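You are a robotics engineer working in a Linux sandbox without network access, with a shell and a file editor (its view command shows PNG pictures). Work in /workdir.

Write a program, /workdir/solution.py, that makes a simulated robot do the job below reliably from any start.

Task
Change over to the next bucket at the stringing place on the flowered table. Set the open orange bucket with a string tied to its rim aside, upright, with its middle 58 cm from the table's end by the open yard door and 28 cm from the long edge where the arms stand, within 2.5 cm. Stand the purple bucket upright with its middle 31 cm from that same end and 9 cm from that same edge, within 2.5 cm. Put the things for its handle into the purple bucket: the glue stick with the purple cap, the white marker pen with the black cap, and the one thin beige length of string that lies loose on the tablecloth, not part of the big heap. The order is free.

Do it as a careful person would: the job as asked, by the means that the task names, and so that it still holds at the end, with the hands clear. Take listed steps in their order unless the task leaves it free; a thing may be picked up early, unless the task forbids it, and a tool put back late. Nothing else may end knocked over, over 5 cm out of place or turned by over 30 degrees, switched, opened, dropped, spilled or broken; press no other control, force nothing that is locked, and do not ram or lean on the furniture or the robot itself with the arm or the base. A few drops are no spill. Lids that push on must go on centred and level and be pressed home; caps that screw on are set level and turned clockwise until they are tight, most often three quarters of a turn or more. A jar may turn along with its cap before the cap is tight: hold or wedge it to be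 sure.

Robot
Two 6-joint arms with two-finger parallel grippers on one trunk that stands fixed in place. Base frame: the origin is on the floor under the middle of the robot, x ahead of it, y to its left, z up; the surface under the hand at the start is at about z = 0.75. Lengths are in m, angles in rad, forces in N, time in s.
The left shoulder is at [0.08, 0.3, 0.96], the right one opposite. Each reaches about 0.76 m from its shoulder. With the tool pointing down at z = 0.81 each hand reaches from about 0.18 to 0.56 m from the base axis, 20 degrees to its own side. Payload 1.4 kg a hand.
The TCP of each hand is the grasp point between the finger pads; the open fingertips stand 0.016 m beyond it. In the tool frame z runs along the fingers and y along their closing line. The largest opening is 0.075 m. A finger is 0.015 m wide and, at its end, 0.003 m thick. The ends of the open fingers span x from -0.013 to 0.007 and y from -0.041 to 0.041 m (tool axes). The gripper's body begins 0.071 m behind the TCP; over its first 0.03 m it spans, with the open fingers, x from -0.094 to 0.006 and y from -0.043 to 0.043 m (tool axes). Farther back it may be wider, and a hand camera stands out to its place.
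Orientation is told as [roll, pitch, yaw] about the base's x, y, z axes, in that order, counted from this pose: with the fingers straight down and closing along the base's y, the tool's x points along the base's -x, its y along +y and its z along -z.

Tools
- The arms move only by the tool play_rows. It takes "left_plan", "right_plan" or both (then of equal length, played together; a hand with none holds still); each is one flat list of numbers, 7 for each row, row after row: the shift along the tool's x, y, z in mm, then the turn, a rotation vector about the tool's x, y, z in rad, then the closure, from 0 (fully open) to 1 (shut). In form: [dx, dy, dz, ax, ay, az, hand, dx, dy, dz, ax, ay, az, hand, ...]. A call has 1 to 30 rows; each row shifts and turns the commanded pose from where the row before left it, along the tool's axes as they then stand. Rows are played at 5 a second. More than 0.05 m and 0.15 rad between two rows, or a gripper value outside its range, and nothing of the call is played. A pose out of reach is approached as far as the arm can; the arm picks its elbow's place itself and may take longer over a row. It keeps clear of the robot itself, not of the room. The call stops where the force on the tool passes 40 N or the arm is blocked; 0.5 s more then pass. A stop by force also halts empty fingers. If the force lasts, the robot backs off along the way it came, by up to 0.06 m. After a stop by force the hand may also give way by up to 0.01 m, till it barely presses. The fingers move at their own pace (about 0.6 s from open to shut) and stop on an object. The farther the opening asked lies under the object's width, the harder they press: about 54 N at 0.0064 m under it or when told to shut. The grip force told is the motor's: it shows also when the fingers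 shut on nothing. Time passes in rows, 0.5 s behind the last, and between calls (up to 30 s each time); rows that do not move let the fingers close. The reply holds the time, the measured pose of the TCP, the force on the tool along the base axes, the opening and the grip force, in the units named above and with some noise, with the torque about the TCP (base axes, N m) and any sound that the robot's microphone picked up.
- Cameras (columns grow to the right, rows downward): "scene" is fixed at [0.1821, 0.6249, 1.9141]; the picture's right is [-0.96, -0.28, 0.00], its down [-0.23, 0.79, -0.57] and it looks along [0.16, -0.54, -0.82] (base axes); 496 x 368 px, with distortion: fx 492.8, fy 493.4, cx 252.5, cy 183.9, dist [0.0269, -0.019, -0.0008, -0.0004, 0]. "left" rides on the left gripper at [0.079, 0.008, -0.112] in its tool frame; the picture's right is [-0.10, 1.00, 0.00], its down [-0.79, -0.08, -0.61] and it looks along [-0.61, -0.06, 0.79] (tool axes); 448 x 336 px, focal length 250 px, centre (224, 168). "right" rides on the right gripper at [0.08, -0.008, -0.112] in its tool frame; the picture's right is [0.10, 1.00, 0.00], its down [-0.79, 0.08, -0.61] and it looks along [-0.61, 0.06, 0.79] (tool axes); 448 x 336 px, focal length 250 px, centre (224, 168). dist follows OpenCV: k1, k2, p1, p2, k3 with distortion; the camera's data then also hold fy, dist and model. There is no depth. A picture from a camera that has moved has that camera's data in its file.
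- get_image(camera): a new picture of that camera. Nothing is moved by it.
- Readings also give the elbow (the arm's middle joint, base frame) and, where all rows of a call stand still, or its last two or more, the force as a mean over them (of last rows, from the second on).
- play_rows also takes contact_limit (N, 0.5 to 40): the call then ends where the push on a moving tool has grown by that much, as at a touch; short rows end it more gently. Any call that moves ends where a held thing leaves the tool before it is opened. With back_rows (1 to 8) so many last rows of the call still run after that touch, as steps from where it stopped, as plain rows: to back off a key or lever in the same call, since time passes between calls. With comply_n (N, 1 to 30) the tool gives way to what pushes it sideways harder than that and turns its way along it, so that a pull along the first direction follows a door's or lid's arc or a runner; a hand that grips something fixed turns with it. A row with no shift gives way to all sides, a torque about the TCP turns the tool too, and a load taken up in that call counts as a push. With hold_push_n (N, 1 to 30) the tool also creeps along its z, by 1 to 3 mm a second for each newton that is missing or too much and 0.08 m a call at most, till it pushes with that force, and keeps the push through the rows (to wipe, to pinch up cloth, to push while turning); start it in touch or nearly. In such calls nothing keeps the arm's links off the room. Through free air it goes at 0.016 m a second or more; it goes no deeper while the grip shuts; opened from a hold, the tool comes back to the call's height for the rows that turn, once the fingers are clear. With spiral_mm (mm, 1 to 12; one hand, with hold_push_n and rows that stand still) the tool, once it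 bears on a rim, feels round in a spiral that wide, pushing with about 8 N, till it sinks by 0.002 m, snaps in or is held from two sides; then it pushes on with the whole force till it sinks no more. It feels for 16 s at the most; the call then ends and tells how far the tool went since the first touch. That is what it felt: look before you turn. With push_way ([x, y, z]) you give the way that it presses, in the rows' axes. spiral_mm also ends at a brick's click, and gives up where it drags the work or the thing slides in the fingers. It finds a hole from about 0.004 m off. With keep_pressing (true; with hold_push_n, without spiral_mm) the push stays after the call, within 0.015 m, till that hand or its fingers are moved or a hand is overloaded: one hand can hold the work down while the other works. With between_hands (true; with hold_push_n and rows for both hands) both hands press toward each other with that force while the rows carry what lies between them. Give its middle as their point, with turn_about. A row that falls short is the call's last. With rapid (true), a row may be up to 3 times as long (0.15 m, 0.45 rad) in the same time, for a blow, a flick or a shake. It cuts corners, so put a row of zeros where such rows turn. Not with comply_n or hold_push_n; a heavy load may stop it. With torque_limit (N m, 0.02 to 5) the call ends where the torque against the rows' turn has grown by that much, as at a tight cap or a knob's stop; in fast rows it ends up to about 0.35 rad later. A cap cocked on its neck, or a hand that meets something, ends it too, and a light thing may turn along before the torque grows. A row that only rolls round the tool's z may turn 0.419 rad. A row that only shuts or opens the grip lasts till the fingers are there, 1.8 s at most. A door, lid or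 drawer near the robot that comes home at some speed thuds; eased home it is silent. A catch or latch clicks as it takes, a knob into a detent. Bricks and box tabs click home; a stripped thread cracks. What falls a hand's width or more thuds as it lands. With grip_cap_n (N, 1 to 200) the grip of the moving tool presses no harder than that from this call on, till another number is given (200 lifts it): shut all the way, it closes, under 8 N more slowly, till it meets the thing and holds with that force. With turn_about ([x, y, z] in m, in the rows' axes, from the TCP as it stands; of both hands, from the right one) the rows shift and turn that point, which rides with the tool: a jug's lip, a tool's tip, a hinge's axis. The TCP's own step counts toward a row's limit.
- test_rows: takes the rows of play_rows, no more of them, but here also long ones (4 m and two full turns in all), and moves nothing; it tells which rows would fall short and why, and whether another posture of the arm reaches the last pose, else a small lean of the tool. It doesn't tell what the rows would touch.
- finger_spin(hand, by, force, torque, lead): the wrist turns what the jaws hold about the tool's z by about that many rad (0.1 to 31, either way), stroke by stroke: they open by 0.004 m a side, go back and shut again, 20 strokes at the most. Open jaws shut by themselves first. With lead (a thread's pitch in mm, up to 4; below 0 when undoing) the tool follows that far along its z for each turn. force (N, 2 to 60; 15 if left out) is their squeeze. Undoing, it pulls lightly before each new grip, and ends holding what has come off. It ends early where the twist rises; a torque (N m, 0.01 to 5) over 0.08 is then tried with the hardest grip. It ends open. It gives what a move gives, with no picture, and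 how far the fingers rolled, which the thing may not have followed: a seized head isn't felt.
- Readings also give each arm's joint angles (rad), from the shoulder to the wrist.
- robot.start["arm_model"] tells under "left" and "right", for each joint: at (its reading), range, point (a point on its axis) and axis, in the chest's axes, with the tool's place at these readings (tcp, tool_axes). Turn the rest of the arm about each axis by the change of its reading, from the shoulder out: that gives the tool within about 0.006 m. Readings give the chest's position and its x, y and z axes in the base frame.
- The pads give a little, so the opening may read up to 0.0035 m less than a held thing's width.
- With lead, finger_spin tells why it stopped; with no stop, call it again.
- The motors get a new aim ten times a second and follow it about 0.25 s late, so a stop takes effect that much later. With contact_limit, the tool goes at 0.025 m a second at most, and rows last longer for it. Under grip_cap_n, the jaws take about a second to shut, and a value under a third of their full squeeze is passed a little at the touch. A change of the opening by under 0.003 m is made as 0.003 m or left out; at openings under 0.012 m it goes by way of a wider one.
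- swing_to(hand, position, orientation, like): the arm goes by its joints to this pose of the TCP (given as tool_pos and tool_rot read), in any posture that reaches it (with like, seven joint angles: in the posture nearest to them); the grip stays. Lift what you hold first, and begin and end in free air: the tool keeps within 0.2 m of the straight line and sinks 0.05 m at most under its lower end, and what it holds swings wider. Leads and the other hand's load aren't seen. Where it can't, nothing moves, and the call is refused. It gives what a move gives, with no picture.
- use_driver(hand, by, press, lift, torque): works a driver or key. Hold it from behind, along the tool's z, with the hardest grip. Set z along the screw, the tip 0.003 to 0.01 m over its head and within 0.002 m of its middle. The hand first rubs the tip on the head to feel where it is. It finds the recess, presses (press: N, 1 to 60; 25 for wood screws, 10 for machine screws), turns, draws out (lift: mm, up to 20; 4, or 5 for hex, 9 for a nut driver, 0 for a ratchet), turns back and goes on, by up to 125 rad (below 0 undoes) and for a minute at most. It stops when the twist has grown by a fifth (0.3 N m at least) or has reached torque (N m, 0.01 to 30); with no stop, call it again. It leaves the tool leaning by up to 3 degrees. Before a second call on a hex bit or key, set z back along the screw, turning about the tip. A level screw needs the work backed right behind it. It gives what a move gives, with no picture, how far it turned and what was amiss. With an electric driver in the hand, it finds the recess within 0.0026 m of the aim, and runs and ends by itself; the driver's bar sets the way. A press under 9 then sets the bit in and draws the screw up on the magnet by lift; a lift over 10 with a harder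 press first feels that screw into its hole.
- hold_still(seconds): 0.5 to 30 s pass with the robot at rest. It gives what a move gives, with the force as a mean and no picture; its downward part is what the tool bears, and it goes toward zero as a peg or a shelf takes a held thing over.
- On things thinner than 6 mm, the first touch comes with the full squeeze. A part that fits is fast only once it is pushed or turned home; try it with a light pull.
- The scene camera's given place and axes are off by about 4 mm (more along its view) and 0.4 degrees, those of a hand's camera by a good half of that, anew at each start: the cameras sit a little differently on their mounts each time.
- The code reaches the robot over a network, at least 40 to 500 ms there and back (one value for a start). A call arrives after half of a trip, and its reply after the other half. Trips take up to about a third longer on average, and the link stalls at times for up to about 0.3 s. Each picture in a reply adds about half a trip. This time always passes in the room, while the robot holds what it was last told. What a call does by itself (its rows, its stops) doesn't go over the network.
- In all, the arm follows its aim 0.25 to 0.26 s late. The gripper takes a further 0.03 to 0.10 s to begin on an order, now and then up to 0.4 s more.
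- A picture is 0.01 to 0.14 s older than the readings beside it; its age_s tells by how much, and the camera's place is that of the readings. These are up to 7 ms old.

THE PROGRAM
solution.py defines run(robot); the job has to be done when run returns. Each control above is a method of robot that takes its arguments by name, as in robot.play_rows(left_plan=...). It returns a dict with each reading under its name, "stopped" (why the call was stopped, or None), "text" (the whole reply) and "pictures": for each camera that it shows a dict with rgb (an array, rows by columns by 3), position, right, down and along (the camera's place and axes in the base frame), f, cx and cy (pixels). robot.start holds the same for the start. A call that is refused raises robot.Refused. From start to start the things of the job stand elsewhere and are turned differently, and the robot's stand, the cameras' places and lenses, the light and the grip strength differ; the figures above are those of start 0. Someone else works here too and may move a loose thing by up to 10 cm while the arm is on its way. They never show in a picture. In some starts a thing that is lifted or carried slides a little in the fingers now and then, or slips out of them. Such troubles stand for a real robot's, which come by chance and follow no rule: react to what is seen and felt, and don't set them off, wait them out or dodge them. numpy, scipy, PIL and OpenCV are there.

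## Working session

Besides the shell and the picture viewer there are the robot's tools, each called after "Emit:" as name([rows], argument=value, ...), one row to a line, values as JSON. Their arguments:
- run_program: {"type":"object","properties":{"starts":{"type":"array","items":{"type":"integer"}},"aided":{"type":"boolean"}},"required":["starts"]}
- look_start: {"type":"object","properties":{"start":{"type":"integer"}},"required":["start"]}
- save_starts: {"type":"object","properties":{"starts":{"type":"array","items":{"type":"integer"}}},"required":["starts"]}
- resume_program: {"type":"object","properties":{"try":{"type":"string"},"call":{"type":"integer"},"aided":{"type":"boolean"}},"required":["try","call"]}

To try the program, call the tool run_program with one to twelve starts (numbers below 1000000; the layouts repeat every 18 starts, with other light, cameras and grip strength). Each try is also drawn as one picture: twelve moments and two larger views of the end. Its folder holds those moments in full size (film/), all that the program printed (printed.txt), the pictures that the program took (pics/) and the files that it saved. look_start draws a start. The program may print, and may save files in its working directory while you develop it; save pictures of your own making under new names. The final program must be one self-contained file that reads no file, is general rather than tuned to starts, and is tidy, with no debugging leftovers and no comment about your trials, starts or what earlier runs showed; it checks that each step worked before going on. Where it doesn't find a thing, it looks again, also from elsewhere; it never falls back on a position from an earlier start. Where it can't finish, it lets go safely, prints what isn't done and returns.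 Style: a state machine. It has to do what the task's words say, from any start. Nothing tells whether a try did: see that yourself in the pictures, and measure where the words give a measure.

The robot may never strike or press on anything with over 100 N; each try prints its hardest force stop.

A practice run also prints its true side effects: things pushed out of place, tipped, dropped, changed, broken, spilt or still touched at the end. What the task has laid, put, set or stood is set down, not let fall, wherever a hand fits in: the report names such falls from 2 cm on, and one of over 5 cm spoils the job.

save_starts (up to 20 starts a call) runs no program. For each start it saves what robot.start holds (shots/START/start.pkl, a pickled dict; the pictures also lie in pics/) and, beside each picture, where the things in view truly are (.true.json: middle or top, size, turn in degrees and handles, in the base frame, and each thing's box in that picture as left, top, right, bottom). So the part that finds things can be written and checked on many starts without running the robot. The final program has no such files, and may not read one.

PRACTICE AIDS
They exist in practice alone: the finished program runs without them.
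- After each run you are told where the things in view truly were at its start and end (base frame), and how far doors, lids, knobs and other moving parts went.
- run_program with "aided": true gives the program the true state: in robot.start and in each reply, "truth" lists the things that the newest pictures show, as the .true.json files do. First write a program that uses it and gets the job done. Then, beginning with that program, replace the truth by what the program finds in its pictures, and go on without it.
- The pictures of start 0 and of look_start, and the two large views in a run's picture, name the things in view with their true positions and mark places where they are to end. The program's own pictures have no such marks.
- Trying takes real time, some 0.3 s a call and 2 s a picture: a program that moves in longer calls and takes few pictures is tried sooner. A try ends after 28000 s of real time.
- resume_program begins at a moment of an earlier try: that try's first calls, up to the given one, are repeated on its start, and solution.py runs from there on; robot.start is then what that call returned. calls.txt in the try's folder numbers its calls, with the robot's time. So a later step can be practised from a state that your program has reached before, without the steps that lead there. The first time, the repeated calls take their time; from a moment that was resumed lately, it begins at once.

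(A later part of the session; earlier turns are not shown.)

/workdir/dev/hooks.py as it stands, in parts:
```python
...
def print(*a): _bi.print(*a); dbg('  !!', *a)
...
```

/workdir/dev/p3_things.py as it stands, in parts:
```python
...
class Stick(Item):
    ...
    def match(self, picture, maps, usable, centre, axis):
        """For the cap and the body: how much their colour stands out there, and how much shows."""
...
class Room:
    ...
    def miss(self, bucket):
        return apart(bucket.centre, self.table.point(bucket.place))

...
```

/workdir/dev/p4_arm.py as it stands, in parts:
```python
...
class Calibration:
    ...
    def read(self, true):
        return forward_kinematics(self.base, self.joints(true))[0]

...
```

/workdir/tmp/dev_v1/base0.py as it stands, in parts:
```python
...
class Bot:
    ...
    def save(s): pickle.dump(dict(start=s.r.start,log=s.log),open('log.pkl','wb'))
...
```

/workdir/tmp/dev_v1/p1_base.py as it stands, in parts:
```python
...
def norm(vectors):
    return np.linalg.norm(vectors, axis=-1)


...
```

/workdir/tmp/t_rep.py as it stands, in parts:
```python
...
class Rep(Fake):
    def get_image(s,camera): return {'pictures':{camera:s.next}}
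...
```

View /workdir/tmp/m720.png

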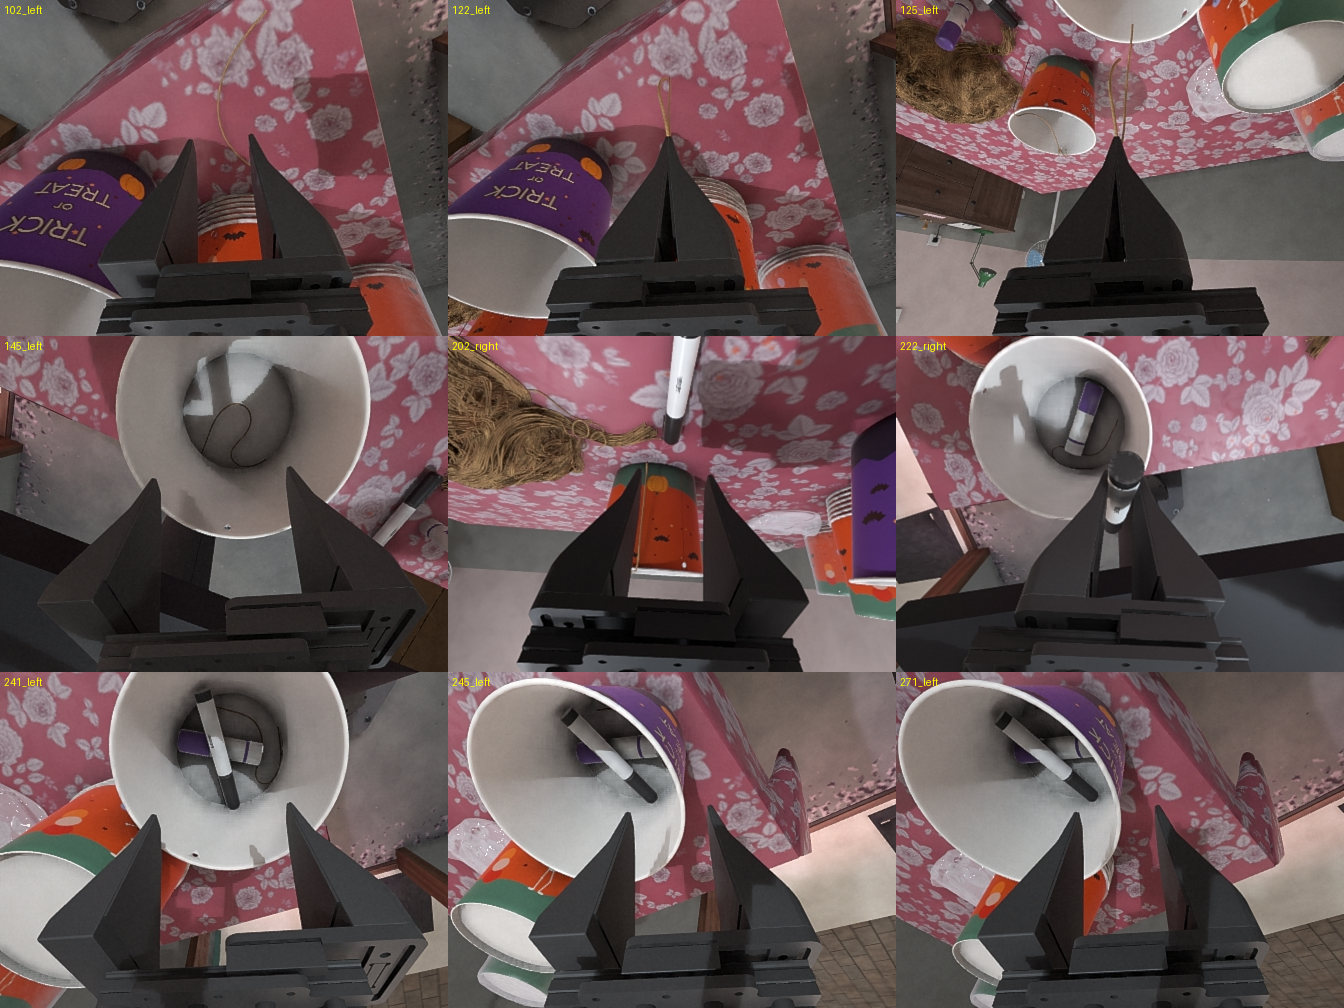

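```bash
cd /workdir && python - <<'P'
import numpy as np
# start: purple at start, orange at end, purple at end, glue, marker, string
R={712:((.49,.05),(.482,-.143),(.29,.123),(.25,.124),(.289,.125),(.272,.084)),
713:((.59,0),(.578,-.188),(.39,.083),(.35,.094),(.387,.044),(.389,.058)),
714:((.54,-.05),(.528,-.245),(.342,.03),(.316,0),(.342,.026),(.337,.012)),
715:((.54,.05),(.535,-.14),(.341,.13),(.324,.096),(.345,.131),(.338,.154)),
716:((.54,.05),(.53,-.138),(.341,.128),(.302,.127),(.342,.129),(.323,.148)),
717:((.54,0),(.53,-.188),(.336,.08),(.324,.054),(.337,.082),(.314,.078)),
718:((.59,-.05),(.581,-.238),(.385,.031),(.362,.032),(.386,.032),(.369,.023)),
719:((.59,0),(.578,-.194),(.385,.081),(.34,.073),(.389,.078),(.351,.076)),
720:((.59,-.05),(.581,-.244),(.395,.028),(.401,.016),(.407,.026)),
721:((.49,.05),(.475,-.139),(.289,.129),(.279,.1),(.29,.132),(.275,.098)),
722:((.59,0),(.579,-.189),(.386,.081),(.363,.089),(.388,.078),(.366,.102)),
723:((.49,.05),(.48,-.137),(.292,.142),(.308,.122),(.293,.143),(.29,.171))}
for k,v in R.items():
    v=np.array(v); n=lambda a:int(round(1000*np.linalg.norm(a)))
    print(k,'orange',n(v[1]-v[0]-(-.01,-.19)),'purple',n(v[2]-v[0]-(-.2,.08)),'items from centre',[n(x-v[2]) for x in v[3:]])
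P
cat dev/hooks.py | head -120; cat dev/build.sh
```

```text
712 orange 4 purple 7 items from centre [40, 2, 43]
713 orange 3 purple 3 items from centre [41, 39, 25]
714 orange 5 purple 2 items from centre [40, 4, 19]
715 orange 5 purple 1 items from centre [38, 4, 24]
716 orange 2 purple 2 items from centre [39, 1, 27]
717 orange 2 purple 4 items from centre [29, 2, 22]
718 orange 2 purple 5 items from centre [23, 1, 18]
719 orange 4 purple 5 items from centre [46, 5, 34]
720 orange 4 purple 5 items from centre [13, 12]
721 orange 5 purple 1 items from centre [31, 3, 34]
722 orange 1 purple 4 items from centre [24, 4, 29]
723 orange 3 purple 12 items from centre [26, 1, 29]


# ---- development hooks
import pickle as _pk, time as _tm, builtins as _bi, traceback as _tb
_dbg = open('dbg.txt', 'w'); _log = []; _J = {}
def dbg(*a): _bi.print(*a, file=_dbg, flush=True)
def print(*a): _bi.print(*a); dbg('  !!', *a)
def mm(v): return '-' if v is None else np.round(np.asarray(v) * 1000).astype(int).tolist()
def dg(v): return np.round(np.degrees(v), 1).tolist()
def att_of(P):
    R = axes_of(P); return dg(Rotation.from_matrix(R @ FINGERS_DOWN).as_euler('xyz')[::-1] * (1, -1, 1))
_NAMES = {'paper bucket with a string': 'O', 'paper bucket': 'P', 'glue stick': 'G', 'marker pen': 'M', 'stray string': 'S'}
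def _picture(self, camera, reply=None, _f=Link.picture):
    fresh = reply is None
    reply = reply or self.robot.get_image(camera=camera)
    p = _f(self, camera, reply)
    if fresh:
        _log.append(dict(cam=camera, pic=reply['pictures'][camera], state={k: v for k, v in self.readings.items() if k not in ('pictures', 'text', 'truth')}, truth=reply.get('truth'), tag=_J.get('state'), obj=p))
        dbg('  pic', len(_log) - 1, camera, ' '.join(f"{_NAMES[t['name']]}{mm(t['centre'])}t{t.get('tilt')}" for t in reply.get('truth') or [] if t['name'] in _NAMES and t.get('tilt') != 180).replace(', ', ','))
    return p
Link.picture = _picture
def _play(self, _f=Link.play, **a):
    _J['calls'] = _J.get('calls', 0) + 1; r = _f(self, **a)
    if r: dbg('  stop:', r.split('; the commanded')[0].replace('the force on the tool changed by as much as was asked', 'touch'), a.get('contact_limit'))
    return r
Link.play = _play
def _look(self, cloth, _f=Arm.look):
    o = self.calibration.offsets.copy(); g = self.pose; p = _f(self, cloth); e = difference(self.read_pose, self.pose); n = difference(g, self.pose)
    dbg('   at', mm(place_of(self.pose)), att_of(self.pose), 'err', mm(e[:3]), dg(e[3:]), 'NOREG' if (o == self.calibration.offsets).all() else ('new', mm(n[:3]), dg(norm(n[3:]))))
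    return p
Arm.look = _look
def _feel(self, z, beyond, _f=Arm.feel_down):
    T = [(mm(place_of(self.pose)[2] - z), self.link.readings[self.side + '_force'][2])]
    def sh(*a, **k):
        r = Arm.shift(self, *a, **k); T.append((mm(place_of(self.pose)[2] - z), self.link.readings[self.side + '_force'][2])); return r
    self.shift = sh
    try: r = _f(self, z, beyond)
    finally: del self.shift
    dbg('   feel', mm(r), 'at', mm(place_of(self.pose)), ' '.join(f'{a}/{b}' for a, b in T)); return r
Arm.feel_down = _feel
def _fb(self, picture, _f=Room.find_buckets):
    r = _f(self, picture); _dbg.write('   sees ' + ''.join(b.name[0] for b in r) + '|'); return r
Room.find_buckets = _fb
def _summary(j):
    r = j.room
    return ' '.join(f'{n}{mm(t.centre)}' for n, t in zip('OPSMG', r.buckets + r.items)).replace(', ', ',')
for _s in State:
    if _s is State.DONE: continue
    def _wrap(self, _f=getattr(Job, _s.name.lower()), _n=_s.name):
        _J['state'] = _n; t = _tm.process_time()
        dbg(_n, getattr(self.thing, 'name', ''), 't', self.link.readings['clock'])
        try: return _f(self)
        finally:
            if _n == 'SURVEY': dbg('   corner', mm(self.room.table.corner), dg(self.room.table.yaw), 'stacks', [mm(s.centre) for s in self.room.stacks], 'heap', len(self.room.heap.balls))
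            if _n in ('SURVEY', 'SET_BUCKET_DOWN', 'FIND_ITEM', 'REACH_ITEM', 'INSPECT', 'RECOVER', 'REACH_BUCKET'): dbg('   ', _summary(self), 'cpu', round(_tm.process_time() - t, 1))
            if _n in ('REACH_BUCKET', 'REACH_ITEM', 'CARRY_ITEM') and self.plan.arm:
                P = self.plan.poses.reshape(-1, 4, 4)
                dbg('   plan', round(self.plan.cost, 2), self.plan.arm.side, *[(mm(place_of(p)), att_of(p)) for p in (P[(0, -1), :] if len(P) > 1 else P)])
            if _n.startswith(('GRIP', 'CARRY')): dbg('   gap', self.arm.gap)
    setattr(Job, _s.name.lower(), _wrap)
def _aplay(self, aims, _f=Arm.play):
    r = _f(self, aims); d = difference(self.aim, self.read_pose)
    extra = [l for l in self.link.readings['text'].split('\n') if l.strip() and l.split(':')[0] not in self.link.readings and not l.startswith(('truth', 'left', 'right', 'chest'))]
    extra = [l for l in extra if not __import__('re').fullmatch(r'(played|Played|done|ok).{0,25}', l)]
    if norm(d[:3]) > 0.016 or norm(d[3:]) > 0.08 or extra: dbg('   play', _J.get('calls'), self.side, 'off', mm(d[:3]), dg(norm(d[3:])), 'aim', mm(place_of(self.aim)), att_of(self.aim), '|'.join(extra)[:300])
    return r
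Arm.play = _aplay
def _cu(self, _f=Arm.catch_up):
    d = difference(self.aim, self.read_pose); _J.setdefault('cu', []).append((round(1000 * norm(d[:3])), dg(norm(d[3:])))); r = _f(self)
    if r: dbg('   CATCHUP', mm(d[:3]), dg(norm(d[3:])))
    return r
Arm.catch_up = _cu
def run(robot):
    job = Job(robot)
    try: job.run()
    except Exception: dbg(_tb.format_exc()); _bi.print(_tb.format_exc()[-600:])
    for e in _log:
        p = e.pop('obj'); e['camera'] = p.camera; e['valid'] = np.packbits(p.valid); e['cast'] = p.cast; e['warmth'] = job.link.warmths[e['cam']]
    r = job.room; dbg('cu', max(_J.get('cu')))
    _pk.dump(dict(start=robot.start, log=_log, corner=r.table.corner, yaw=r.table.yaw, stacks=[s.centre for s in r.stacks], heap=r.heap.balls), open('log.pkl', 'wb'))
def _press(self, force, _f=Arm.press):
    a = self.push; _f(self, force); dbg('   press', a, '->', self.push, 'friction', self.friction, mm(place_of(self.pose)))
Arm.press = _press
#!/bin/sh
cd /workdir/dev; cat p1_base.py p2_pictures.py p3_things.py p4_arm.py p5_job.py > /workdir/solution.py
[ "$1" = final ] || cat hooks.py $2 >> /workdir/solution.py
python -c "compile(open('/workdir/solution.py').read(),'s','exec')"
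```

```bash
cd /workdir && ls runs/033_start579; grep -n -i "stop" runs/033_start579/dbg.txt | cut -c1-200 | head; grep -l -i "stopped\|STOP" runs/*/dbg.txt | tr '\n' ' '
```

```text
calls.txt
dbg.txt
film
film.png
log.pkl
pics
printed.txt
solution.py
67:  stop: stopped in row 1 (left hand): the force on the tool passed its limit at 40 N (the readings are from after the stop) None
runs/005_start7/dbg.txt runs/008_start7/dbg.txt runs/009_start1/dbg.txt runs/009_start4/dbg.txt runs/010_start1/dbg.txt runs/014_start23/dbg.txt runs/018_start2/dbg.txt runs/018_start21/dbg.txt runs/019_start37/dbg.txt runs/021_start46/dbg.txt runs/021_start50/dbg.txt runs/032_start572/dbg.txt runs/033_start540/dbg.txt runs/033_start579/dbg.txt 
```

```bash
cd /workdir && for r in 033_start579 033_start540 032_start572 021_start46 021_start50; do echo "== $r"; grep -B5 -A3 "stop:" runs/$r/dbg.txt | cut -c1-230; done; echo; python - <<'P'
import glob,re
rows=[]
for f in sorted(glob.glob('/workdir/runs/03[0-4]_*/dbg.txt')):
    L=open(f).read().split('\n')
    for i,l in enumerate(L):
        if l.startswith('GRIP_ITEM') and 'string' in l:
            blk=[]
            for m in L[i+1:i+14]:
                if re.match(r'[A-Z_]{5,}',m): nxt=m.split()[0]; break
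                blk.append(m)
            pr=[b for b in blk if b.startswith('   press')]
            fe=[b for b in blk if b.startswith('   feel')]
            pl=[b for b in L[max(0,i-3):i] if b.startswith('   plan')]
            if pr:
                m=re.match(r'   press (\S+) -> (\S+) friction (\S+)',pr[0])
                rows.append((f.split('/')[3],float(m[1]),float(m[2]),round(float(m[3]),1),nxt,any('stop:' in b for b in blk),pl[0].split(')')[0].split('[')[-1] if pl else '', fe[0].split()[1]))
print(len(rows))
for r in sorted(rows,key=lambda r:-r[2])[:14]: print(r)
print('missed:')
for r in rows:
    if r[4]!='CARRY_ITEM': print(r)
import numpy as np
print(np.percentile([r[2] for r in rows],[0,10,50,90,100]))
P
```

```text
== 033_start579
   sees |    O[499,-145,750] P[294,139,750] S[282,313,750] M- G[289,-221,798] cpu 2.0
   plan 1.86 left ([282, 313, 766], [123.2, -20.0, 0.0])
GRIP_ITEM loose string t 194.8
   feel -2 at [281, 313, 764] 26/2.3 15/2.3 8/3.3 4/2.5 0/1.6 -2/6.9 -2/15.9
   press 13.1 -> 13.1 friction 2.5 [283, 315, 764]
  stop: stopped in row 1 (left hand): the force on the tool passed its limit at 40 N (the readings are from after the stop) None
  pic 17 left O[494,-160,826]t0 P[289,130,825]t0 G[282,-235,798]t0 M[270,-130,759]t0 S[287,319,751]tNone
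   at [280, 311, 865] [123.4, -20.3, 0.5] err [2, 10, -2] [0.3, 0.9, 1.9] ('new', [0, 0, 0], 0.0)
   sees |   gap 0.0
== 033_start540
   at [421, -220, 868] [-0.1, -14.5, 0.4] err [1, 6, -2] [1.3, 0.8, 3.6] ('new', [1, 1, -1], 0.2)
   sees |    O[682,-293,750] P[396,39,750] S- M[370,-221,759] G[374,-271,798] cpu 1.8
   plan 1.94 right ([421, -221, 766], [-0.0, -15.0, -0.0])
GRIP_ITEM marker pen t 342.3
   feel -2 at [420, -220, 764] 26/1.5 14/1.1 8/2.1 3/1.1 -1/2.3 -2/4.0
  stop: stopped in row 6 (right hand): the held thing left the tool None
   gap 0.0
  !! GRIP_ITEM: the right arm was stopped: stopped in row 6 (right hand): the held thing left the tool; the commanded pose is now the measured one
RECOVER marker pen t 353.9
== 032_start572
   plan 1.92 right ([359, -122, 766], [0.0, -15.0, 0.0])
GRIP_ITEM marker pen t 248.1
   feel 3 at [362, -122, 769] 23/-0.9 18/2.4 8/1.8 5/2.2 3/2.6 3/4.9
   gap 0.0192
CARRY_ITEM marker pen t 261.5
  stop: stopped in row 5 (right hand): the held thing left the tool None
   plan 0.71 right ([353, 138, 1037], [-7.7, 43.9, 9.4]) ([359, 138, 863], [-1.4, 40.0, -0.0])
   gap 0.0
  !! CARRY_ITEM: the right arm was stopped: stopped in row 5 (right hand): the held thing left the tool; the commanded pose is now the measured one
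== 021_start46
   at [307, -126, 868] [0.0, -24.7, 0.3] err [-4, 7, -4] [-1.8, -2.5, -2.3] ('new', [0, 1, -1], 0.1)
   sees |    O[549,-224,750] P[284,127,750] S[272,305,750] M[274,-125,759] G- cpu 2.1
   plan 4.57 right ([308, -125, 766], [-0.5, -25.0, 0.0])
GRIP_ITEM marker pen t 237.1
   feel 2 at [309, -125, 768] 25/2.9 12/1.6 8/1.5 4/1.1 2/4.6 2/7.4
  stop: stopped in row 6 (right hand): the held thing left the tool None
   gap 0.0
  !! GRIP_ITEM: the right arm was stopped: stopped in row 6 (right hand): the held thing left the tool; the commanded pose is now the measured one
RECOVER marker pen t 246.4
== 021_start50
   plan 1.43 right ([359, -136, 766], [1.0, -15.0, 0.0])
GRIP_ITEM marker pen t 403.2
   play 151 right off [4, 2, 18] 0.9 aim [363, -129, 751] [-0.9, -16.8, -0.1] 
   feel 5 at [359, -135, 771] 24/2.3 14/1.7 8/0.9 6/2.8 6/4.7 5/6.4
   play 152 right off [4, 3, 18] 1.2 aim [363, -129, 751] [-0.9, -16.8, -0.1] 
  stop: stopped in row 6 (right hand): the held thing left the tool None
   gap 0.0
  !! GRIP_ITEM: the right arm was stopped: stopped in row 6 (right hand): the held thing left the tool; the commanded pose is now the measured one
RECOVER marker pen t 415.4

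26
('032_start559', 9.5, 13.9, 3.1, 'CARRY_ITEM', False, '-57.4, -10.0, 0.0]', '5')
('032_start405', 13.4, 13.4, 2.6, 'CARRY_ITEM', False, '116.8, -10.0, 0.0]', '-2')
('033_start579', 13.1, 13.1, 2.5, 'RECOVER', True, '123.2, -20.0, 0.0]', '-2')
('034_start103', 10.7, 12.5, 2.7, 'CARRY_ITEM', False, '125.1, -20.0, 0.0]', '1')
('032_start512', 6.1, 12.3, 1.9, 'CARRY_ITEM', False, '-22.7, -0.0, 0.0]', '0')
('033_start528', 7.0, 12.2, 2.1, 'CARRY_ITEM', False, '-20.6, -0.0, 0.0]', '2')
('034_start601', 5.1, 12.1, 1.8, 'CARRY_ITEM', False, '-21.1, -0.0, 0.0]', '3')
('032_start535', 5.8, 11.8, 1.7, 'CARRY_ITEM', False, '125.9, -20.0, 0.0]', '2')
('032_start536', 8.7, 11.2, 2.1, 'CARRY_ITEM', False, '-17.7, -0.0, 0.0]', '-2')
('032_start572', 8.7, 11.2, 2.7, 'CARRY_ITEM', False, '-15.0, -0.0, 0.0]', '2')
('032_start551', 8.7, 11.1, 2.7, 'CARRY_ITEM', False, '115.7, -20.0, 0.0]', '1')
('032_start552', 8.9, 11.1, 2.5, 'CARRY_ITEM', False, '-24.7, -0.0, 0.0]', '2')
('034_start547', 10.0, 11.1, 2.1, 'CARRY_ITEM', False, '-54.3, -0.0, 0.0]', '2')
('033_start579', 6.8, 10.9, 2.4, 'CARRY_ITEM', False, '-70.3, -0.0, 0.0]', '-2')
missed:
('033_start579', 13.1, 13.1, 2.5, 'RECOVER', True, '123.2, -20.0, 0.0]', '-2')
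[ 9.9  10.35 11.   12.8  13.9 ]
```

```bash
cd /workdir && awk '$2>190 && $2<222' runs/033_start579/calls.txt | tr '\n' ';'; echo; cat runs/035_start705/printed.txt; ls runs/035_start705/pics | grep png | tr '\n' ' '; echo; awk '$2>170 && $2<250 {printf "%s:%s:%s ", $1,$2,substr($4,1,1)}' runs/035_start705/calls.txt; echo; grep -n "class String" -A95 dev/p3_things.py | grep -n "def grips" -A28
```

```text
88 190.1 s play_rows;89 191.8 s play_rows;90 192.1 s get_image;91 194.8 s play_rows;92 196.5 s play_rows;93 197.7 s play_rows;94 198.7 s play_rows;95 199.8 s play_rows;96 200.8 s play_rows;97 201.8 s play_rows;98 202.9 s play_rows;99 204.5 s play_rows;100 205.7 s play_rows;101 208.3 s play_rows;102 208.6 s get_image;103 211.6 s play_rows;104 212.8 s play_rows;105 214.0 s play_rows;106 215.3 s play_rows;107 216.6 s play_rows;108 217.6 s play_rows;109 218.6 s play_rows;110 219.7 s play_rows;111 220.7 s play_rows;
GRIP_ITEM: the loose string still lies on the table
The job is done.
000_left.png 000_right.png 000_scene.png 006_scene.png 010_right.png 014_right.png 018_left.png 021_left.png 024_left.png 030_right.png 034_left.png 040_scene.png 041_right.png 070_right.png 072_scene.png 073_right.png 099_right.png 103_left.png 104_scene.png 107_left.png 122_left.png 136_scene.png 139_left.png 140_scene.png 145_left.png 160_left.png 162_left.png 180_left.png 184_scene.png 187_right.png 191_scene.png 192_right.png 218_right.png 222_right.png 223_scene.png 226_right.png 241_right.png 264_right.png 267_right.png 270_right.png 287_right.png 305_left.png 310_scene.png 311_right.png 337_right.png 339_scene.png 
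72:170.6:p 73:171.6:p 74:172.8:p 75:173.8:p 76:174.8:p 77:175.9:p 78:177.5:p 79:179.3:p 80:179.6:g 81:186.4:p 82:190.3:p 83:190.6:g 84:192.6:g 85:196.4:p 86:198.0:p 87:198.3:g 88:201.1:p 89:202.7:p 90:203.7:p 91:204.9:p 92:206.0:p 93:207.0:p 94:208.0:p 95:209.0:p 96:210.6:p 97:211.6:p 98:212.7:p 99:215.3:p 100:215.7:g 101:218.8:p 102:220.0:p 103:221.2:p 104:222.5:p 105:223.7:p 106:224.7:p 107:225.7:p 108:226.8:p 109:227.7:p 110:229.8:p 111:231.8:p 112:237.3:p 113:237.7:g 114:242.6:p 115:244.2:p 116:244.5:g 117:246.8:g 
64:400-    def grips(self):
65-401-        """Poses that pinch the string: best at its middle, across it, with the fingertips flat."""
66-402-        count = len(self.points)
67-403-        index, twist, flip, pitch = combinations(np.arange(2, count - 2), degrees(-40, 40, 20),
68-404-                                                 (0.0, np.pi), degrees(-20, 20, 10))
69-405-        yaw = bearing(self.points[index + 2] - self.points[index - 2]) + twist + flip
70-406-        poses = make_pose(at_height(self.points[index], TABLE_Z + TIP_LENGTH), attitude(yaw, pitch))
71-407-        return poses, (0.25 * np.abs(index - (count - 1) / 2) + 2 * twist**2 + np.abs(pitch + 0.1)
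72-408-                       + 3 * (pitch > 0.05))
73-409-
74-410-    def load(self, grip):
75-411-        """The space that the string takes as it hangs from the fingers, in the tool frame."""
76-412-        index = apart(self.points, place_of(grip)).argmin()
77-413-        leg = STRING_LENGTH - self.SPACING * min(index, len(self.points) - 1 - index)
78-414-        depths = TIP_LENGTH + np.linspace(0.02, leg - 0.02, 5)
79-415-        return spheres_at(np.outer(depths, (0.0, 0.0, 1.0)), 0.02)
80-416-
81-417-    def releases(self, load, centre, yaws):
82-418-        """Poses that lay the string into a bucket, each with a cost for how far it would fall."""
83-419-        yaw, pitch, ahead, height = combinations(yaws, degrees(-10, 30, 10),
84-420-                                                 np.linspace(-0.05, 0.02, 8),
85-421-                                                 np.linspace(0.04, 0.13, 10))
86-422-        positions = at_height(centre + ahead[:, None] * heading(yaw), FLOOR_Z + height)
87-423-        return make_pose(positions, attitude(yaw, pitch)), fall_cost((height - 0.04) / 2)
88-424-
89-425-
90-426-class Room:
91-427-    """What is known of the table and the things on it.
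92-428-
```

```bash
cd /workdir && cat > solution.py <<'P'
import numpy as np
def show(tag, r):
    print(tag, r['clock'], np.round(r['left_tool_pos'], 4).tolist(), np.round(r['left_tool_rot'], 3).tolist(), 'F', r['left_force'], 'gap', r['left_finger_gap'], r['left_finger_force'], r['stopped'])
def run(robot):
    show('start', robot.start)
    for gap in (0.011, 0.008, 0.005, 0.0):
        r = robot.play_rows(left_plan=[0, 0, 0, 0, 0, 0, 1 - gap / 0.075] * 3); show(f'gap {gap}', r)
    r = robot.play_rows(left_plan=[0, 0, -10, 0, 0, 0, 1] * 7); show('lift', r)
    robot.get_image(camera='left')
P
```

```text
(no output)
```

Emit:
resume_program(try="033_start579", call=99)

```text
start 579: the program ran to its end; ended at 213 s after 6 calls; force stops 0; side effects: string stack is still touched; picture: runs/037_start579/film.png
truly, at the start (base frame, m): paper bucket with a string middle [0.315, 0.01, 0.826], turned -66.0 degrees; work table top [0.5, -0.19, 0.75], turned -90.0 degrees; paper bucket middle [0.49, 0.05, 0.825], turned -90.0 degrees; glue stick middle [0.282, -0.235, 0.798], turned 49.0 degrees; marker pen middle [0.27, -0.13, 0.759], turned 0.0 degrees; stray string middle [0.287, 0.321, 0.751]; string offcut middle [0.401, -0.31, 0.791]; bundle string middle [0.355, -0.274, 0.781]; bundle string middle [0.359, -0.271, 0.779]; bundle string middle [0.361, -0.268, 0.779]; bundle string middle [0.351, -0.277, 0.779]; bundle string middle [0.359, -0.266, 0.779]; bundle string middle [0.364, -0.266, 0.777]; bundle string middle [0.351, -0.273, 0.78]; bundle string middle [0.347, -0.283, 0.78]; bundle string middle [0.353, -0.277, 0.778]
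truly, at the end (base frame, m): paper bucket with a string middle [0.494, -0.16, 0.826], turned -118.0 degrees; work table top [0.5, -0.19, 0.75], turned -90.0 degrees; paper bucket middle [0.289, 0.13, 0.825], turned -66.0 degrees; glue stick middle [0.282, -0.235, 0.798], turned 49.0 degrees; marker pen middle [0.27, -0.13, 0.759], turned 0.0 degrees; stray string middle [0.27, 0.33, 0.776]; paper bucket middle [0.456, 0.239, 0.824], turned -45.0 degrees; paper bucket middle [0.456, 0.238, 0.832], turned -120.0 degrees; paper bucket middle [0.455, 0.238, 0.84], turned 15.0 degrees; paper bucket middle [0.456, 0.238, 0.849], turned -75.0 degrees; paper bucket middle [0.455, 0.238, 0.857], turned -150.0 degrees; paper bucket middle [0.455, 0.238, 0.865], turned -90.0 degrees; string offcut middle [0.262, -0.403, 0.782]; long loose string middle [0.352, -0.414, 0.803]; string heap middle [0.354, -0.412, 0.773]; tumbler middle [0.29, -0.73, 0.796], turned -90.0 degrees
start 204.5 [0.2798, 0.304, 0.7661] [-0.009, 0.377, 2.124] F [-4.4, 5.6, 13.9] gap 0.0149 4.2 None
gap 0.011 206.0 [0.2797, 0.3037, 0.7661] [-0.009, 0.377, 2.124] F [-4.1, 5.5, 12.6] gap 0.0118 5.5 None
gap 0.008 207.4 [0.2795, 0.3037, 0.7661] [-0.009, 0.379, 2.124] F [-4.0, 5.0, 12.7] gap 0.0087 4.0 None
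gap 0.005 208.8 [0.2798, 0.3039, 0.7661] [-0.009, 0.379, 2.126] F [-4.4, 2.4, 12.5] gap 0.0062 3.8 None
gap 0.0 210.4 [0.2807, 0.3034, 0.7661] [-0.014, 0.386, 2.12] F [-3.4, 3.9, 10.8] gap 0.0 39.5 None
lift 212.7 [0.2633, 0.3194, 0.8235] [0.0, 0.375, 2.121] F [1.1, -0.6, -2.9] gap 0.0 39.3 None
```

```bash
cd /workdir && sed -i 's/for gap in (0.011, 0.008, 0.005, 0.0):/for gap in (0.0,):/' solution.py && grep -n "for gap" solution.py
```

```text
6:    for gap in (0.0,):
```

Emit:
resume_program(try="033_start579", call=99)

```text
start 579: the program ran to its end; ended at 209 s after 3 calls; force stops 1, the hardest at 40 N; side effects: none; picture: runs/038_start579/film.png
truly, at the start (base frame, m): paper bucket with a string middle [0.315, 0.01, 0.826], turned -66.0 degrees; work table top [0.5, -0.19, 0.75], turned -90.0 degrees; paper bucket middle [0.49, 0.05, 0.825], turned -90.0 degrees; glue stick middle [0.282, -0.235, 0.798], turned 49.0 degrees; marker pen middle [0.27, -0.13, 0.759], turned 0.0 degrees; stray string middle [0.287, 0.321, 0.751]; string offcut middle [0.401, -0.31, 0.791]; bundle string middle [0.355, -0.274, 0.781]; bundle string middle [0.359, -0.271, 0.779]; bundle string middle [0.361, -0.268, 0.779]; bundle string middle [0.351, -0.277, 0.779]; bundle string middle [0.359, -0.266, 0.779]; bundle string middle [0.364, -0.266, 0.777]; bundle string middle [0.351, -0.273, 0.78]; bundle string middle [0.347, -0.283, 0.78]; bundle string middle [0.353, -0.277, 0.778]
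truly, at the end (base frame, m): paper bucket with a string middle [0.494, -0.16, 0.826], turned -118.0 degrees; work table top [0.5, -0.19, 0.75], turned -90.0 degrees; paper bucket middle [0.289, 0.13, 0.825], turned -66.0 degrees; glue stick middle [0.282, -0.235, 0.798], turned 49.0 degrees; marker pen middle [0.27, -0.13, 0.759], turned 0.0 degrees; stray string middle [0.287, 0.319, 0.751]; paper bucket middle [0.456, 0.239, 0.824], turned -45.0 degrees; paper bucket middle [0.456, 0.238, 0.832], turned -120.0 degrees; paper bucket middle [0.455, 0.238, 0.84], turned 15.0 degrees; paper bucket middle [0.456, 0.238, 0.849], turned -75.0 degrees; paper bucket middle [0.455, 0.238, 0.857], turned -150.0 degrees; paper bucket middle [0.455, 0.238, 0.865], turned -90.0 degrees; string offcut middle [0.262, -0.403, 0.782]; long loose string middle [0.352, -0.414, 0.803]; string heap middle [0.354, -0.412, 0.773]; tumbler middle [0.29, -0.73, 0.796], turned -90.0 degrees
start 204.5 [0.2798, 0.304, 0.7661] [-0.009, 0.377, 2.124] F [-4.4, 5.6, 13.9] gap 0.0149 4.2 None
gap 0.0 205.7 [0.2805, 0.3043, 0.7664] [-0.015, 0.381, 2.123] F [0.5, 0.6, 0.5] gap 0.0 41.0 stopped in row 1 (left hand): the force on the tool passed its limit at 40 N (the readings are from after the stop); the commanded pose is now the measured one
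lift 207.9 [0.2624, 0.325, 0.8288] [-0.002, 0.379, 2.128] F [0.1, -1.7, -3.8] gap 0.0 40.2 None
```

```bash
cd /workdir && cat > tmp/durs.py <<'P'
import sys
for run in sys.argv[1:]:
    name,a,b=run.split(':')
    L=[l.split() for l in open(f'/workdir/runs/{name}/calls.txt')]
    t=[0]+[float(l[1]) for l in L]
    print(name,open(f'/workdir/runs/{name}/printed.txt').read().strip().replace('\n',' | '))
    print('  ',' '.join(f"{l[0]}:{'IMG' if l[3][0]=='g' else round(t[i+1]-t[i],1)}" for i,l in enumerate(L) if int(a)<=int(l[0])<=int(b)))
P
python tmp/durs.py 036_start720:1:102 035_start705:84:114 035_start701:74:130 035_start703:74:130; ls runs/035_start701/pics runs/035_start703/pics | grep png | tr '\n' ' '
cat > solution.py <<'P'
import numpy as np
def show(tag, r):
    print(tag, r['clock'], np.round(r['left_tool_pos'], 4).tolist(), np.round(r['left_tool_rot'], 3).tolist(), 'F', r['left_force'], 'gap', r['left_finger_gap'], r['left_finger_force'], r['stopped'])
def run(robot):
    show('start', robot.start)
    for gap in (0.010, 0.006, 0.0):
        r = robot.play_rows(left_plan=[0, 0, 0, 0, 0, 0, 1 - gap / 0.075] * 3); show(f'gap {gap}', r)
    r = robot.play_rows(left_plan=[0, 0, -10, 0, 0, 0, 1] * 7); show('lift', r)
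    robot.get_image(camera='left')
P
```

```text
036_start720 The job is done.
   1:1.8 2:3.0 3:1.8 4:3.0 5:IMG 6:9.5 7:1.5 8:IMG 9:10.1 10:2.9 11:IMG 12:6.6 13:3.3 14:IMG 15:7.5 16:IMG 17:16.3 18:4.1 19:1.8 20:IMG 21:IMG 22:3.6 23:1.3 24:1.3 25:1.3 26:1.4 27:1.2 28:1.1 29:1.3 30:1.2 31:1.2 32:1.3 33:2.2 34:1.7 35:4.6 36:1.5 37:1.3 38:1.3 39:1.2 40:1.1 41:1.2 42:1.1 43:2.2 44:1.9 45:IMG 46:5.1 47:IMG 48:IMG 49:3.8 50:1.2 51:1.3 52:1.3 53:1.5 54:1.4 55:1.1 56:1.2 57:1.2 58:1.2 59:1.1 60:1.2 61:1.1 62:1.8 63:1.8 64:1.2 65:4.1 66:1.6 67:1.4 68:1.1 69:1.3 70:1.2 71:1.8 72:1.9 73:IMG 74:6.4 75:3.2 76:IMG 77:IMG 78:9.2 79:1.6 80:1.7 81:IMG 82:3.6 83:1.7 84:1.2 85:1.4 86:1.2 87:1.1 88:1.2 89:1.3 90:1.8 91:1.2 92:1.2 93:1.1 94:1.2 95:1.2 96:1.1 97:1.8 98:4.0 99:IMG 100:7.6 101:IMG 102:5.3
035_start705 GRIP_ITEM: the loose string still lies on the table | The job is done.
   84:IMG 85:3.8 86:1.6 87:IMG 88:2.8 89:1.6 90:1.0 91:1.2 92:1.1 93:1.0 94:1.0 95:1.0 96:1.6 97:1.0 98:1.1 99:2.6 100:IMG 101:3.1 102:1.2 103:1.2 104:1.3 105:1.2 106:1.0 107:1.0 108:1.1 109:0.9 110:2.1 111:2.0 112:5.5 113:IMG 114:4.9
035_start701 GRIP_ITEM: the loose string still lies on the table | The job is done.
   74:1.6 75:IMG 76:3.6 77:1.4 78:IMG 79:IMG 80:3.6 81:1.4 82:IMG 83:2.7 84:1.4 85:0.8 86:1.0 87:0.8 88:0.8 89:0.9 90:0.8 91:1.4 92:0.8 93:1.4 94:3.4 95:IMG 96:3.4 97:1.0 98:1.0 99:1.0 100:1.0 101:1.0 102:0.8 103:0.9 104:1.8 105:1.8 106:5.3 107:IMG 108:3.7 109:1.6 110:IMG 111:IMG 112:8.1 113:1.6 114:IMG 115:2.6 116:1.3 117:0.8 118:1.0 119:0.8 120:0.8 121:0.8 122:0.8 123:1.4 124:0.8 125:0.9 126:0.7 127:0.9 128:0.7 129:1.5 130:3.4
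035_start703 GRIP_ITEM: the loose string still lies on the table | The job is done.
   74:3.8 75:IMG 76:IMG 77:4.5 78:1.7 79:IMG 80:3.2 81:1.4 82:1.0 83:1.1 84:1.0 85:0.9 86:1.0 87:0.9 88:1.6 89:1.5 90:2.8 91:IMG 92:2.9 93:1.2 94:1.1 95:1.2 96:1.1 97:1.0 98:0.9 99:1.0 100:0.9 101:2.2 102:2.0 103:5.4 104:IMG 105:4.9 106:1.7 107:IMG 108:IMG 109:8.3 110:3.7 111:1.6 112:IMG 113:3.0 114:1.4 115:1.2 116:0.9 117:1.0 118:0.9 119:1.0 120:0.9 121:1.6 122:1.6 123:3.7 124:IMG 125:7.0 126:IMG 127:5.0 128:4.9 129:1.8 130:1.1
000_left.png 000_right.png 000_scene.png 006_scene.png 010_right.png 014_right.png 018_left.png 021_left.png 027_scene.png 028_right.png 058_right.png 064_scene.png 065_left.png 093_left.png 096_left.png 097_scene.png 100_left.png 115_left.png 129_scene.png 132_left.png 133_scene.png 136_left.png 155_left.png 158_left.png 175_left.png 179_right.png 180_scene.png 186_left.png 199_left.png 215_left.png 220_right.png 221_scene.png 224_right.png 240_right.png 256_left.png 259_scene.png 000_left.png 000_right.png 000_scene.png 006_scene.png 010_right.png 014_right.png 018_left.png 021_left.png 027_scene.png 028_right.png 058_right.png 061_scene.png 062_right.png 090_right.png 094_left.png 095_scene.png 098_left.png 112_left.png 127_scene.png 130_left.png 131_scene.png 136_left.png 149_left.png 152_left.png 166_left.png 172_right.png 173_scene.png 176_right.png 188_right.png 210_left.png 215_right.png 218_right.png 233_right.png 250_left.png 254_scene.png 255_right.png 279_right.png 281_scene.png 
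```

Emit:
resume_program(try="035_start705", call=97)

```text
start 705: the program ran to its end; ended at 219 s after 5 calls; force stops 1, the hardest at 40 N; side effects: string stack is still touched; picture: runs/039_start705/film.png
truly, at the start (base frame, m): paper bucket with a string middle [0.315, 0.01, 0.826], turned -66.0 degrees; work table top [0.5, -0.19, 0.75], turned -90.0 degrees; paper bucket middle [0.49, 0.05, 0.825], turned -90.0 degrees; glue stick middle [0.282, -0.235, 0.798], turned 49.0 degrees; marker pen middle [0.27, -0.13, 0.759], turned 0.0 degrees; stray string middle [0.287, 0.321, 0.751]; string offcut middle [0.401, -0.31, 0.791]; bundle string middle [0.355, -0.274, 0.781]; bundle string middle [0.359, -0.271, 0.779]; bundle string middle [0.361, -0.268, 0.779]; bundle string middle [0.351, -0.277, 0.779]; bundle string middle [0.359, -0.266, 0.779]; bundle string middle [0.364, -0.266, 0.777]; bundle string middle [0.351, -0.273, 0.78]; bundle string middle [0.347, -0.283, 0.78]; bundle string middle [0.353, -0.277, 0.778]
truly, at the end (base frame, m): paper bucket with a string middle [0.491, -0.151, 0.826], turned -110.0 degrees; paper bucket middle [0.289, 0.131, 0.825], turned -67.0 degrees; glue stick middle [0.282, -0.235, 0.798], turned 49.0 degrees; marker pen middle [0.27, -0.13, 0.759], turned 0.0 degrees; stray string middle [0.269, 0.332, 0.778]; paper bucket middle [0.456, 0.239, 0.824], turned -45.0 degrees; paper bucket middle [0.456, 0.238, 0.832], turned -120.0 degrees; paper bucket middle [0.455, 0.238, 0.84], turned 15.0 degrees; paper bucket middle [0.456, 0.238, 0.849], turned -75.0 degrees; paper bucket middle [0.455, 0.238, 0.857], turned -150.0 degrees; paper bucket middle [0.455, 0.238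, 0.865], turned -90.0 degrees; string offcut middle [0.262, -0.403, 0.782]; long loose string middle [0.352, -0.414, 0.803]; string heap middle [0.354, -0.412, 0.773]; tumbler middle [0.29, -0.73, 0.796], turned -90.0 degrees; bundle string middle [0.345, -0.285, 0.78]
start 211.6 [0.2817, 0.302, 0.7663] [-0.007, 0.359, 2.073] F [-4.8, 3.9, 15.1] gap 0.014 1.7 None
gap 0.01 212.7 [0.2809, 0.3017, 0.7666] [-0.002, 0.365, 2.077] F [0.1, 0.5, 0.9] gap 0.0099 0.0 stopped in row 1 (left hand): the force on the tool passed its limit at 40 N (the readings are from after the stop); the commanded pose is now the measured one
gap 0.006 214.1 [0.2824, 0.3026, 0.7666] [-0.012, 0.365, 2.075] F [0.8, 0.2, 1.4] gap 0.006 0.1 None
gap 0.0 215.7 [0.2828, 0.3016, 0.7673] [-0.012, 0.372, 2.075] F [-0.6, 0.5, 1.6] gap 0.0 41.1 None
lift 218.0 [0.2683, 0.3212, 0.8289] [0.0, 0.373, 2.082] F [0.0, -1.2, -2.5] gap 0.0 41.4 None
```

```bash
cd /workdir && cat > tmp/probe.py <<'P'
import numpy as np
from scipy.spatial.transform import Rotation
def show(tag, r):
    print(tag, np.round(r['left_tool_pos'], 4).tolist(), np.round(r['left_tool_rot'], 3).tolist(), 'F', r['left_force'], 'gap', r['left_finger_gap'], (r['stopped'] or '')[:20])
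def run(robot):
    r = robot.start; show('start', r)
    R = Rotation.from_euler('xyz', r['left_tool_rot']).as_matrix() @ np.diag([-1, 1, -1])
    up = R.T @ np.array([0, 0, 1.0])
    for dz, gap in STEPS:
        r = robot.play_rows(left_plan=[*(dz * up), 0, 0, 0, 1 - gap / 0.075] + [0, 0, 0, 0, 0, 0, 1 - gap / 0.075] * 2); show(f'dz {dz} gap {gap}', r)
    r = robot.play_rows(left_plan=[*(12 * up), 0, 0, 0, 1] * 8)
    robot.get_image(camera='left')
P
(cat tmp/probe.py; echo "STEPS=[(0,0)]") > solution.py
python - <<'P'
from PIL import Image, ImageDraw
names=['035_start701/pics/100_left','035_start701/pics/115_left','035_start703/pics/098_left','035_start703/pics/112_left','035_start705/pics/107_left','035_start705/pics/122_left']
W,H=448,336
im=Image.new('RGB',(3*W,2*H))
for i,n in enumerate(names):
    p=Image.open(f'/workdir/runs/{n}.png').convert('RGB'); ImageDraw.Draw(p).text((4,4),n,fill='yellow'); im.paste(p,((i//2)*W,(i%2)*H))
im.save('/workdir/tmp/miss.png')
P
```

```text
(no output)
```

View /workdir/tmp/miss.png

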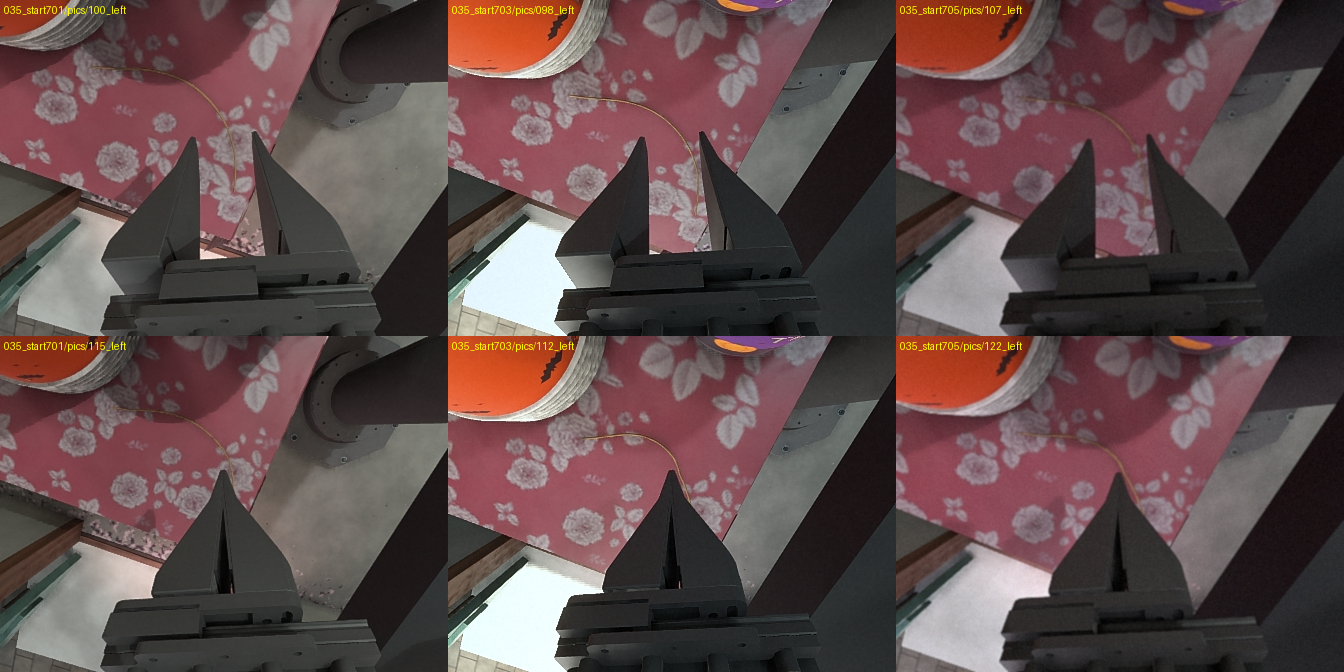

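Emit:
resume_program(try="035_start701", call=92)

```text
start 701: the program ran to its end; ended at 163 s after 3 calls; force stops 0; side effects: none; picture: runs/040_start701/film.png
truly, at the start (base frame, m): paper bucket with a string middle [0.415, -0.04, 0.826], turned -66.0 degrees; work table top [0.6, -0.24, 0.75], turned -90.0 degrees; paper bucket middle [0.59, 0.0, 0.825], turned -90.0 degrees; glue stick middle [0.368, -0.291, 0.798], turned 14.0 degrees; marker pen middle [0.37, -0.18, 0.759], turned 0.0 degrees; stray string middle [0.387, 0.271, 0.751]; bundle string middle [0.443, -0.327, 0.779]; bundle string middle [0.448, -0.326, 0.78]; bundle string middle [0.441, -0.332, 0.778]; bundle string middle [0.445, -0.335, 0.78]; bundle string middle [0.451, -0.323, 0.78]; bundle string middle [0.447, -0.333, 0.78]; bundle string middle [0.451, -0.327, 0.779]; bundle string middle [0.455, -0.324, 0.781]; bundle string middle [0.447, -0.335, 0.779]; bundle string middle [0.449, -0.326, 0.777]
truly, at the end (base frame, m): paper bucket with a string middle [0.577, -0.189, 0.826], turned -91.0 degrees; work table top [0.6, -0.24, 0.75], turned -90.0 degrees; paper bucket middle [0.386, 0.085, 0.825], turned -95.0 degrees; glue stick middle [0.368, -0.291, 0.798], turned 14.0 degrees; marker pen middle [0.37, -0.18, 0.759], turned 0.0 degrees; stray string middle [0.385, 0.27, 0.751]; paper bucket middle [0.556, 0.189, 0.824], turned -45.0 degrees; paper bucket middle [0.556, 0.188, 0.832], turned -120.0 degrees; paper bucket middle [0.555, 0.188, 0.84], turned 15.0 degrees; paper bucket middle [0.556, 0.188, 0.849], turned -75.0 degrees; paper bucket middle [0.555, 0.188, 0.857], turned -150.0 degrees; paper bucket middle [0.555, 0.188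, 0.865], turned -90.0 degrees; string offcut middle [0.362, -0.453, 0.782]; long loose string middle [0.452, -0.464, 0.803]; string offcut middle [0.376, -0.363, 0.766]; string heap middle [0.454, -0.462, 0.773]
start [0.3482, 0.2709, 0.7707] [0.002, 0.41, 2.02] F [-5.7, 1.4, 11.5] gap 0.014 
dz 0 gap 0 [0.3492, 0.2712, 0.7707] [-0.005, 0.412, 2.016] F [-5.0, 1.6, 10.7] gap 0.0
```

Emit:
resume_program(try="035_start703", call=88)

```text
start 703: the program ran to its end; ended at 177 s after 3 calls; force stops 0; side effects: none; picture: runs/041_start703/film.png
truly, at the start (base frame, m): paper bucket with a string middle [0.295, 0.01, 0.826], turned 177.0 degrees; work table top [0.5, -0.19, 0.75], turned -90.0 degrees; paper bucket middle [0.49, 0.05, 0.825], turned -90.0 degrees; glue stick middle [0.263, -0.231, 0.798], turned 174.0 degrees; marker pen middle [0.27, -0.13, 0.759], turned 0.0 degrees; stray string middle [0.287, 0.321, 0.751]; string offcut middle [0.401, -0.31, 0.791]; bundle string middle [0.355, -0.274, 0.781]; bundle string middle [0.359, -0.271, 0.779]; bundle string middle [0.361, -0.268, 0.779]; bundle string middle [0.351, -0.277, 0.779]; bundle string middle [0.351, -0.273, 0.78]; bundle string middle [0.347, -0.283, 0.78]; bundle string middle [0.359, -0.266, 0.779]; bundle string middle [0.364, -0.266, 0.777]; bundle string middle [0.353, -0.277, 0.778]
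truly, at the end (base frame, m): paper bucket with a string middle [0.54, -0.211, 0.826], turned 133.0 degrees; paper bucket middle [0.286, 0.131, 0.825], turned -68.0 degrees; glue stick middle [0.263, -0.231, 0.798], turned 174.0 degrees; marker pen middle [0.27, -0.13, 0.759], turned 0.0 degrees; stray string middle [0.285, 0.32, 0.751]; paper bucket middle [0.456, 0.238, 0.832], turned -120.0 degrees; paper bucket middle [0.456, 0.239, 0.824], turned -45.0 degrees; paper bucket middle [0.455, 0.238, 0.84], turned 15.0 degrees; paper bucket middle [0.456, 0.238, 0.849], turned -75.0 degrees; paper bucket middle [0.455, 0.238, 0.857], turned -150.0 degrees; paper bucket middle [0.455, 0.238, 0.865], turned -90.0 degrees; string offcut middle [0.262, -0.403, 0.782]; long loose string middle [0.352, -0.414, 0.803]; string heap middle [0.354, -0.412, 0.773]; string offcut middle [0.276, -0.313, 0.766]; tumbler middle [0.29, -0.73, 0.796], turned -90.0 degrees
start [0.2822, 0.305, 0.7693] [-0.016, 0.368, 2.107] F [-4.6, 2.9, 12.5] gap 0.0142 
dz 0 gap 0 [0.2828, 0.305, 0.7693] [-0.017, 0.377, 2.107] F [-3.5, 2.8, 11.1] gap 0.0
```

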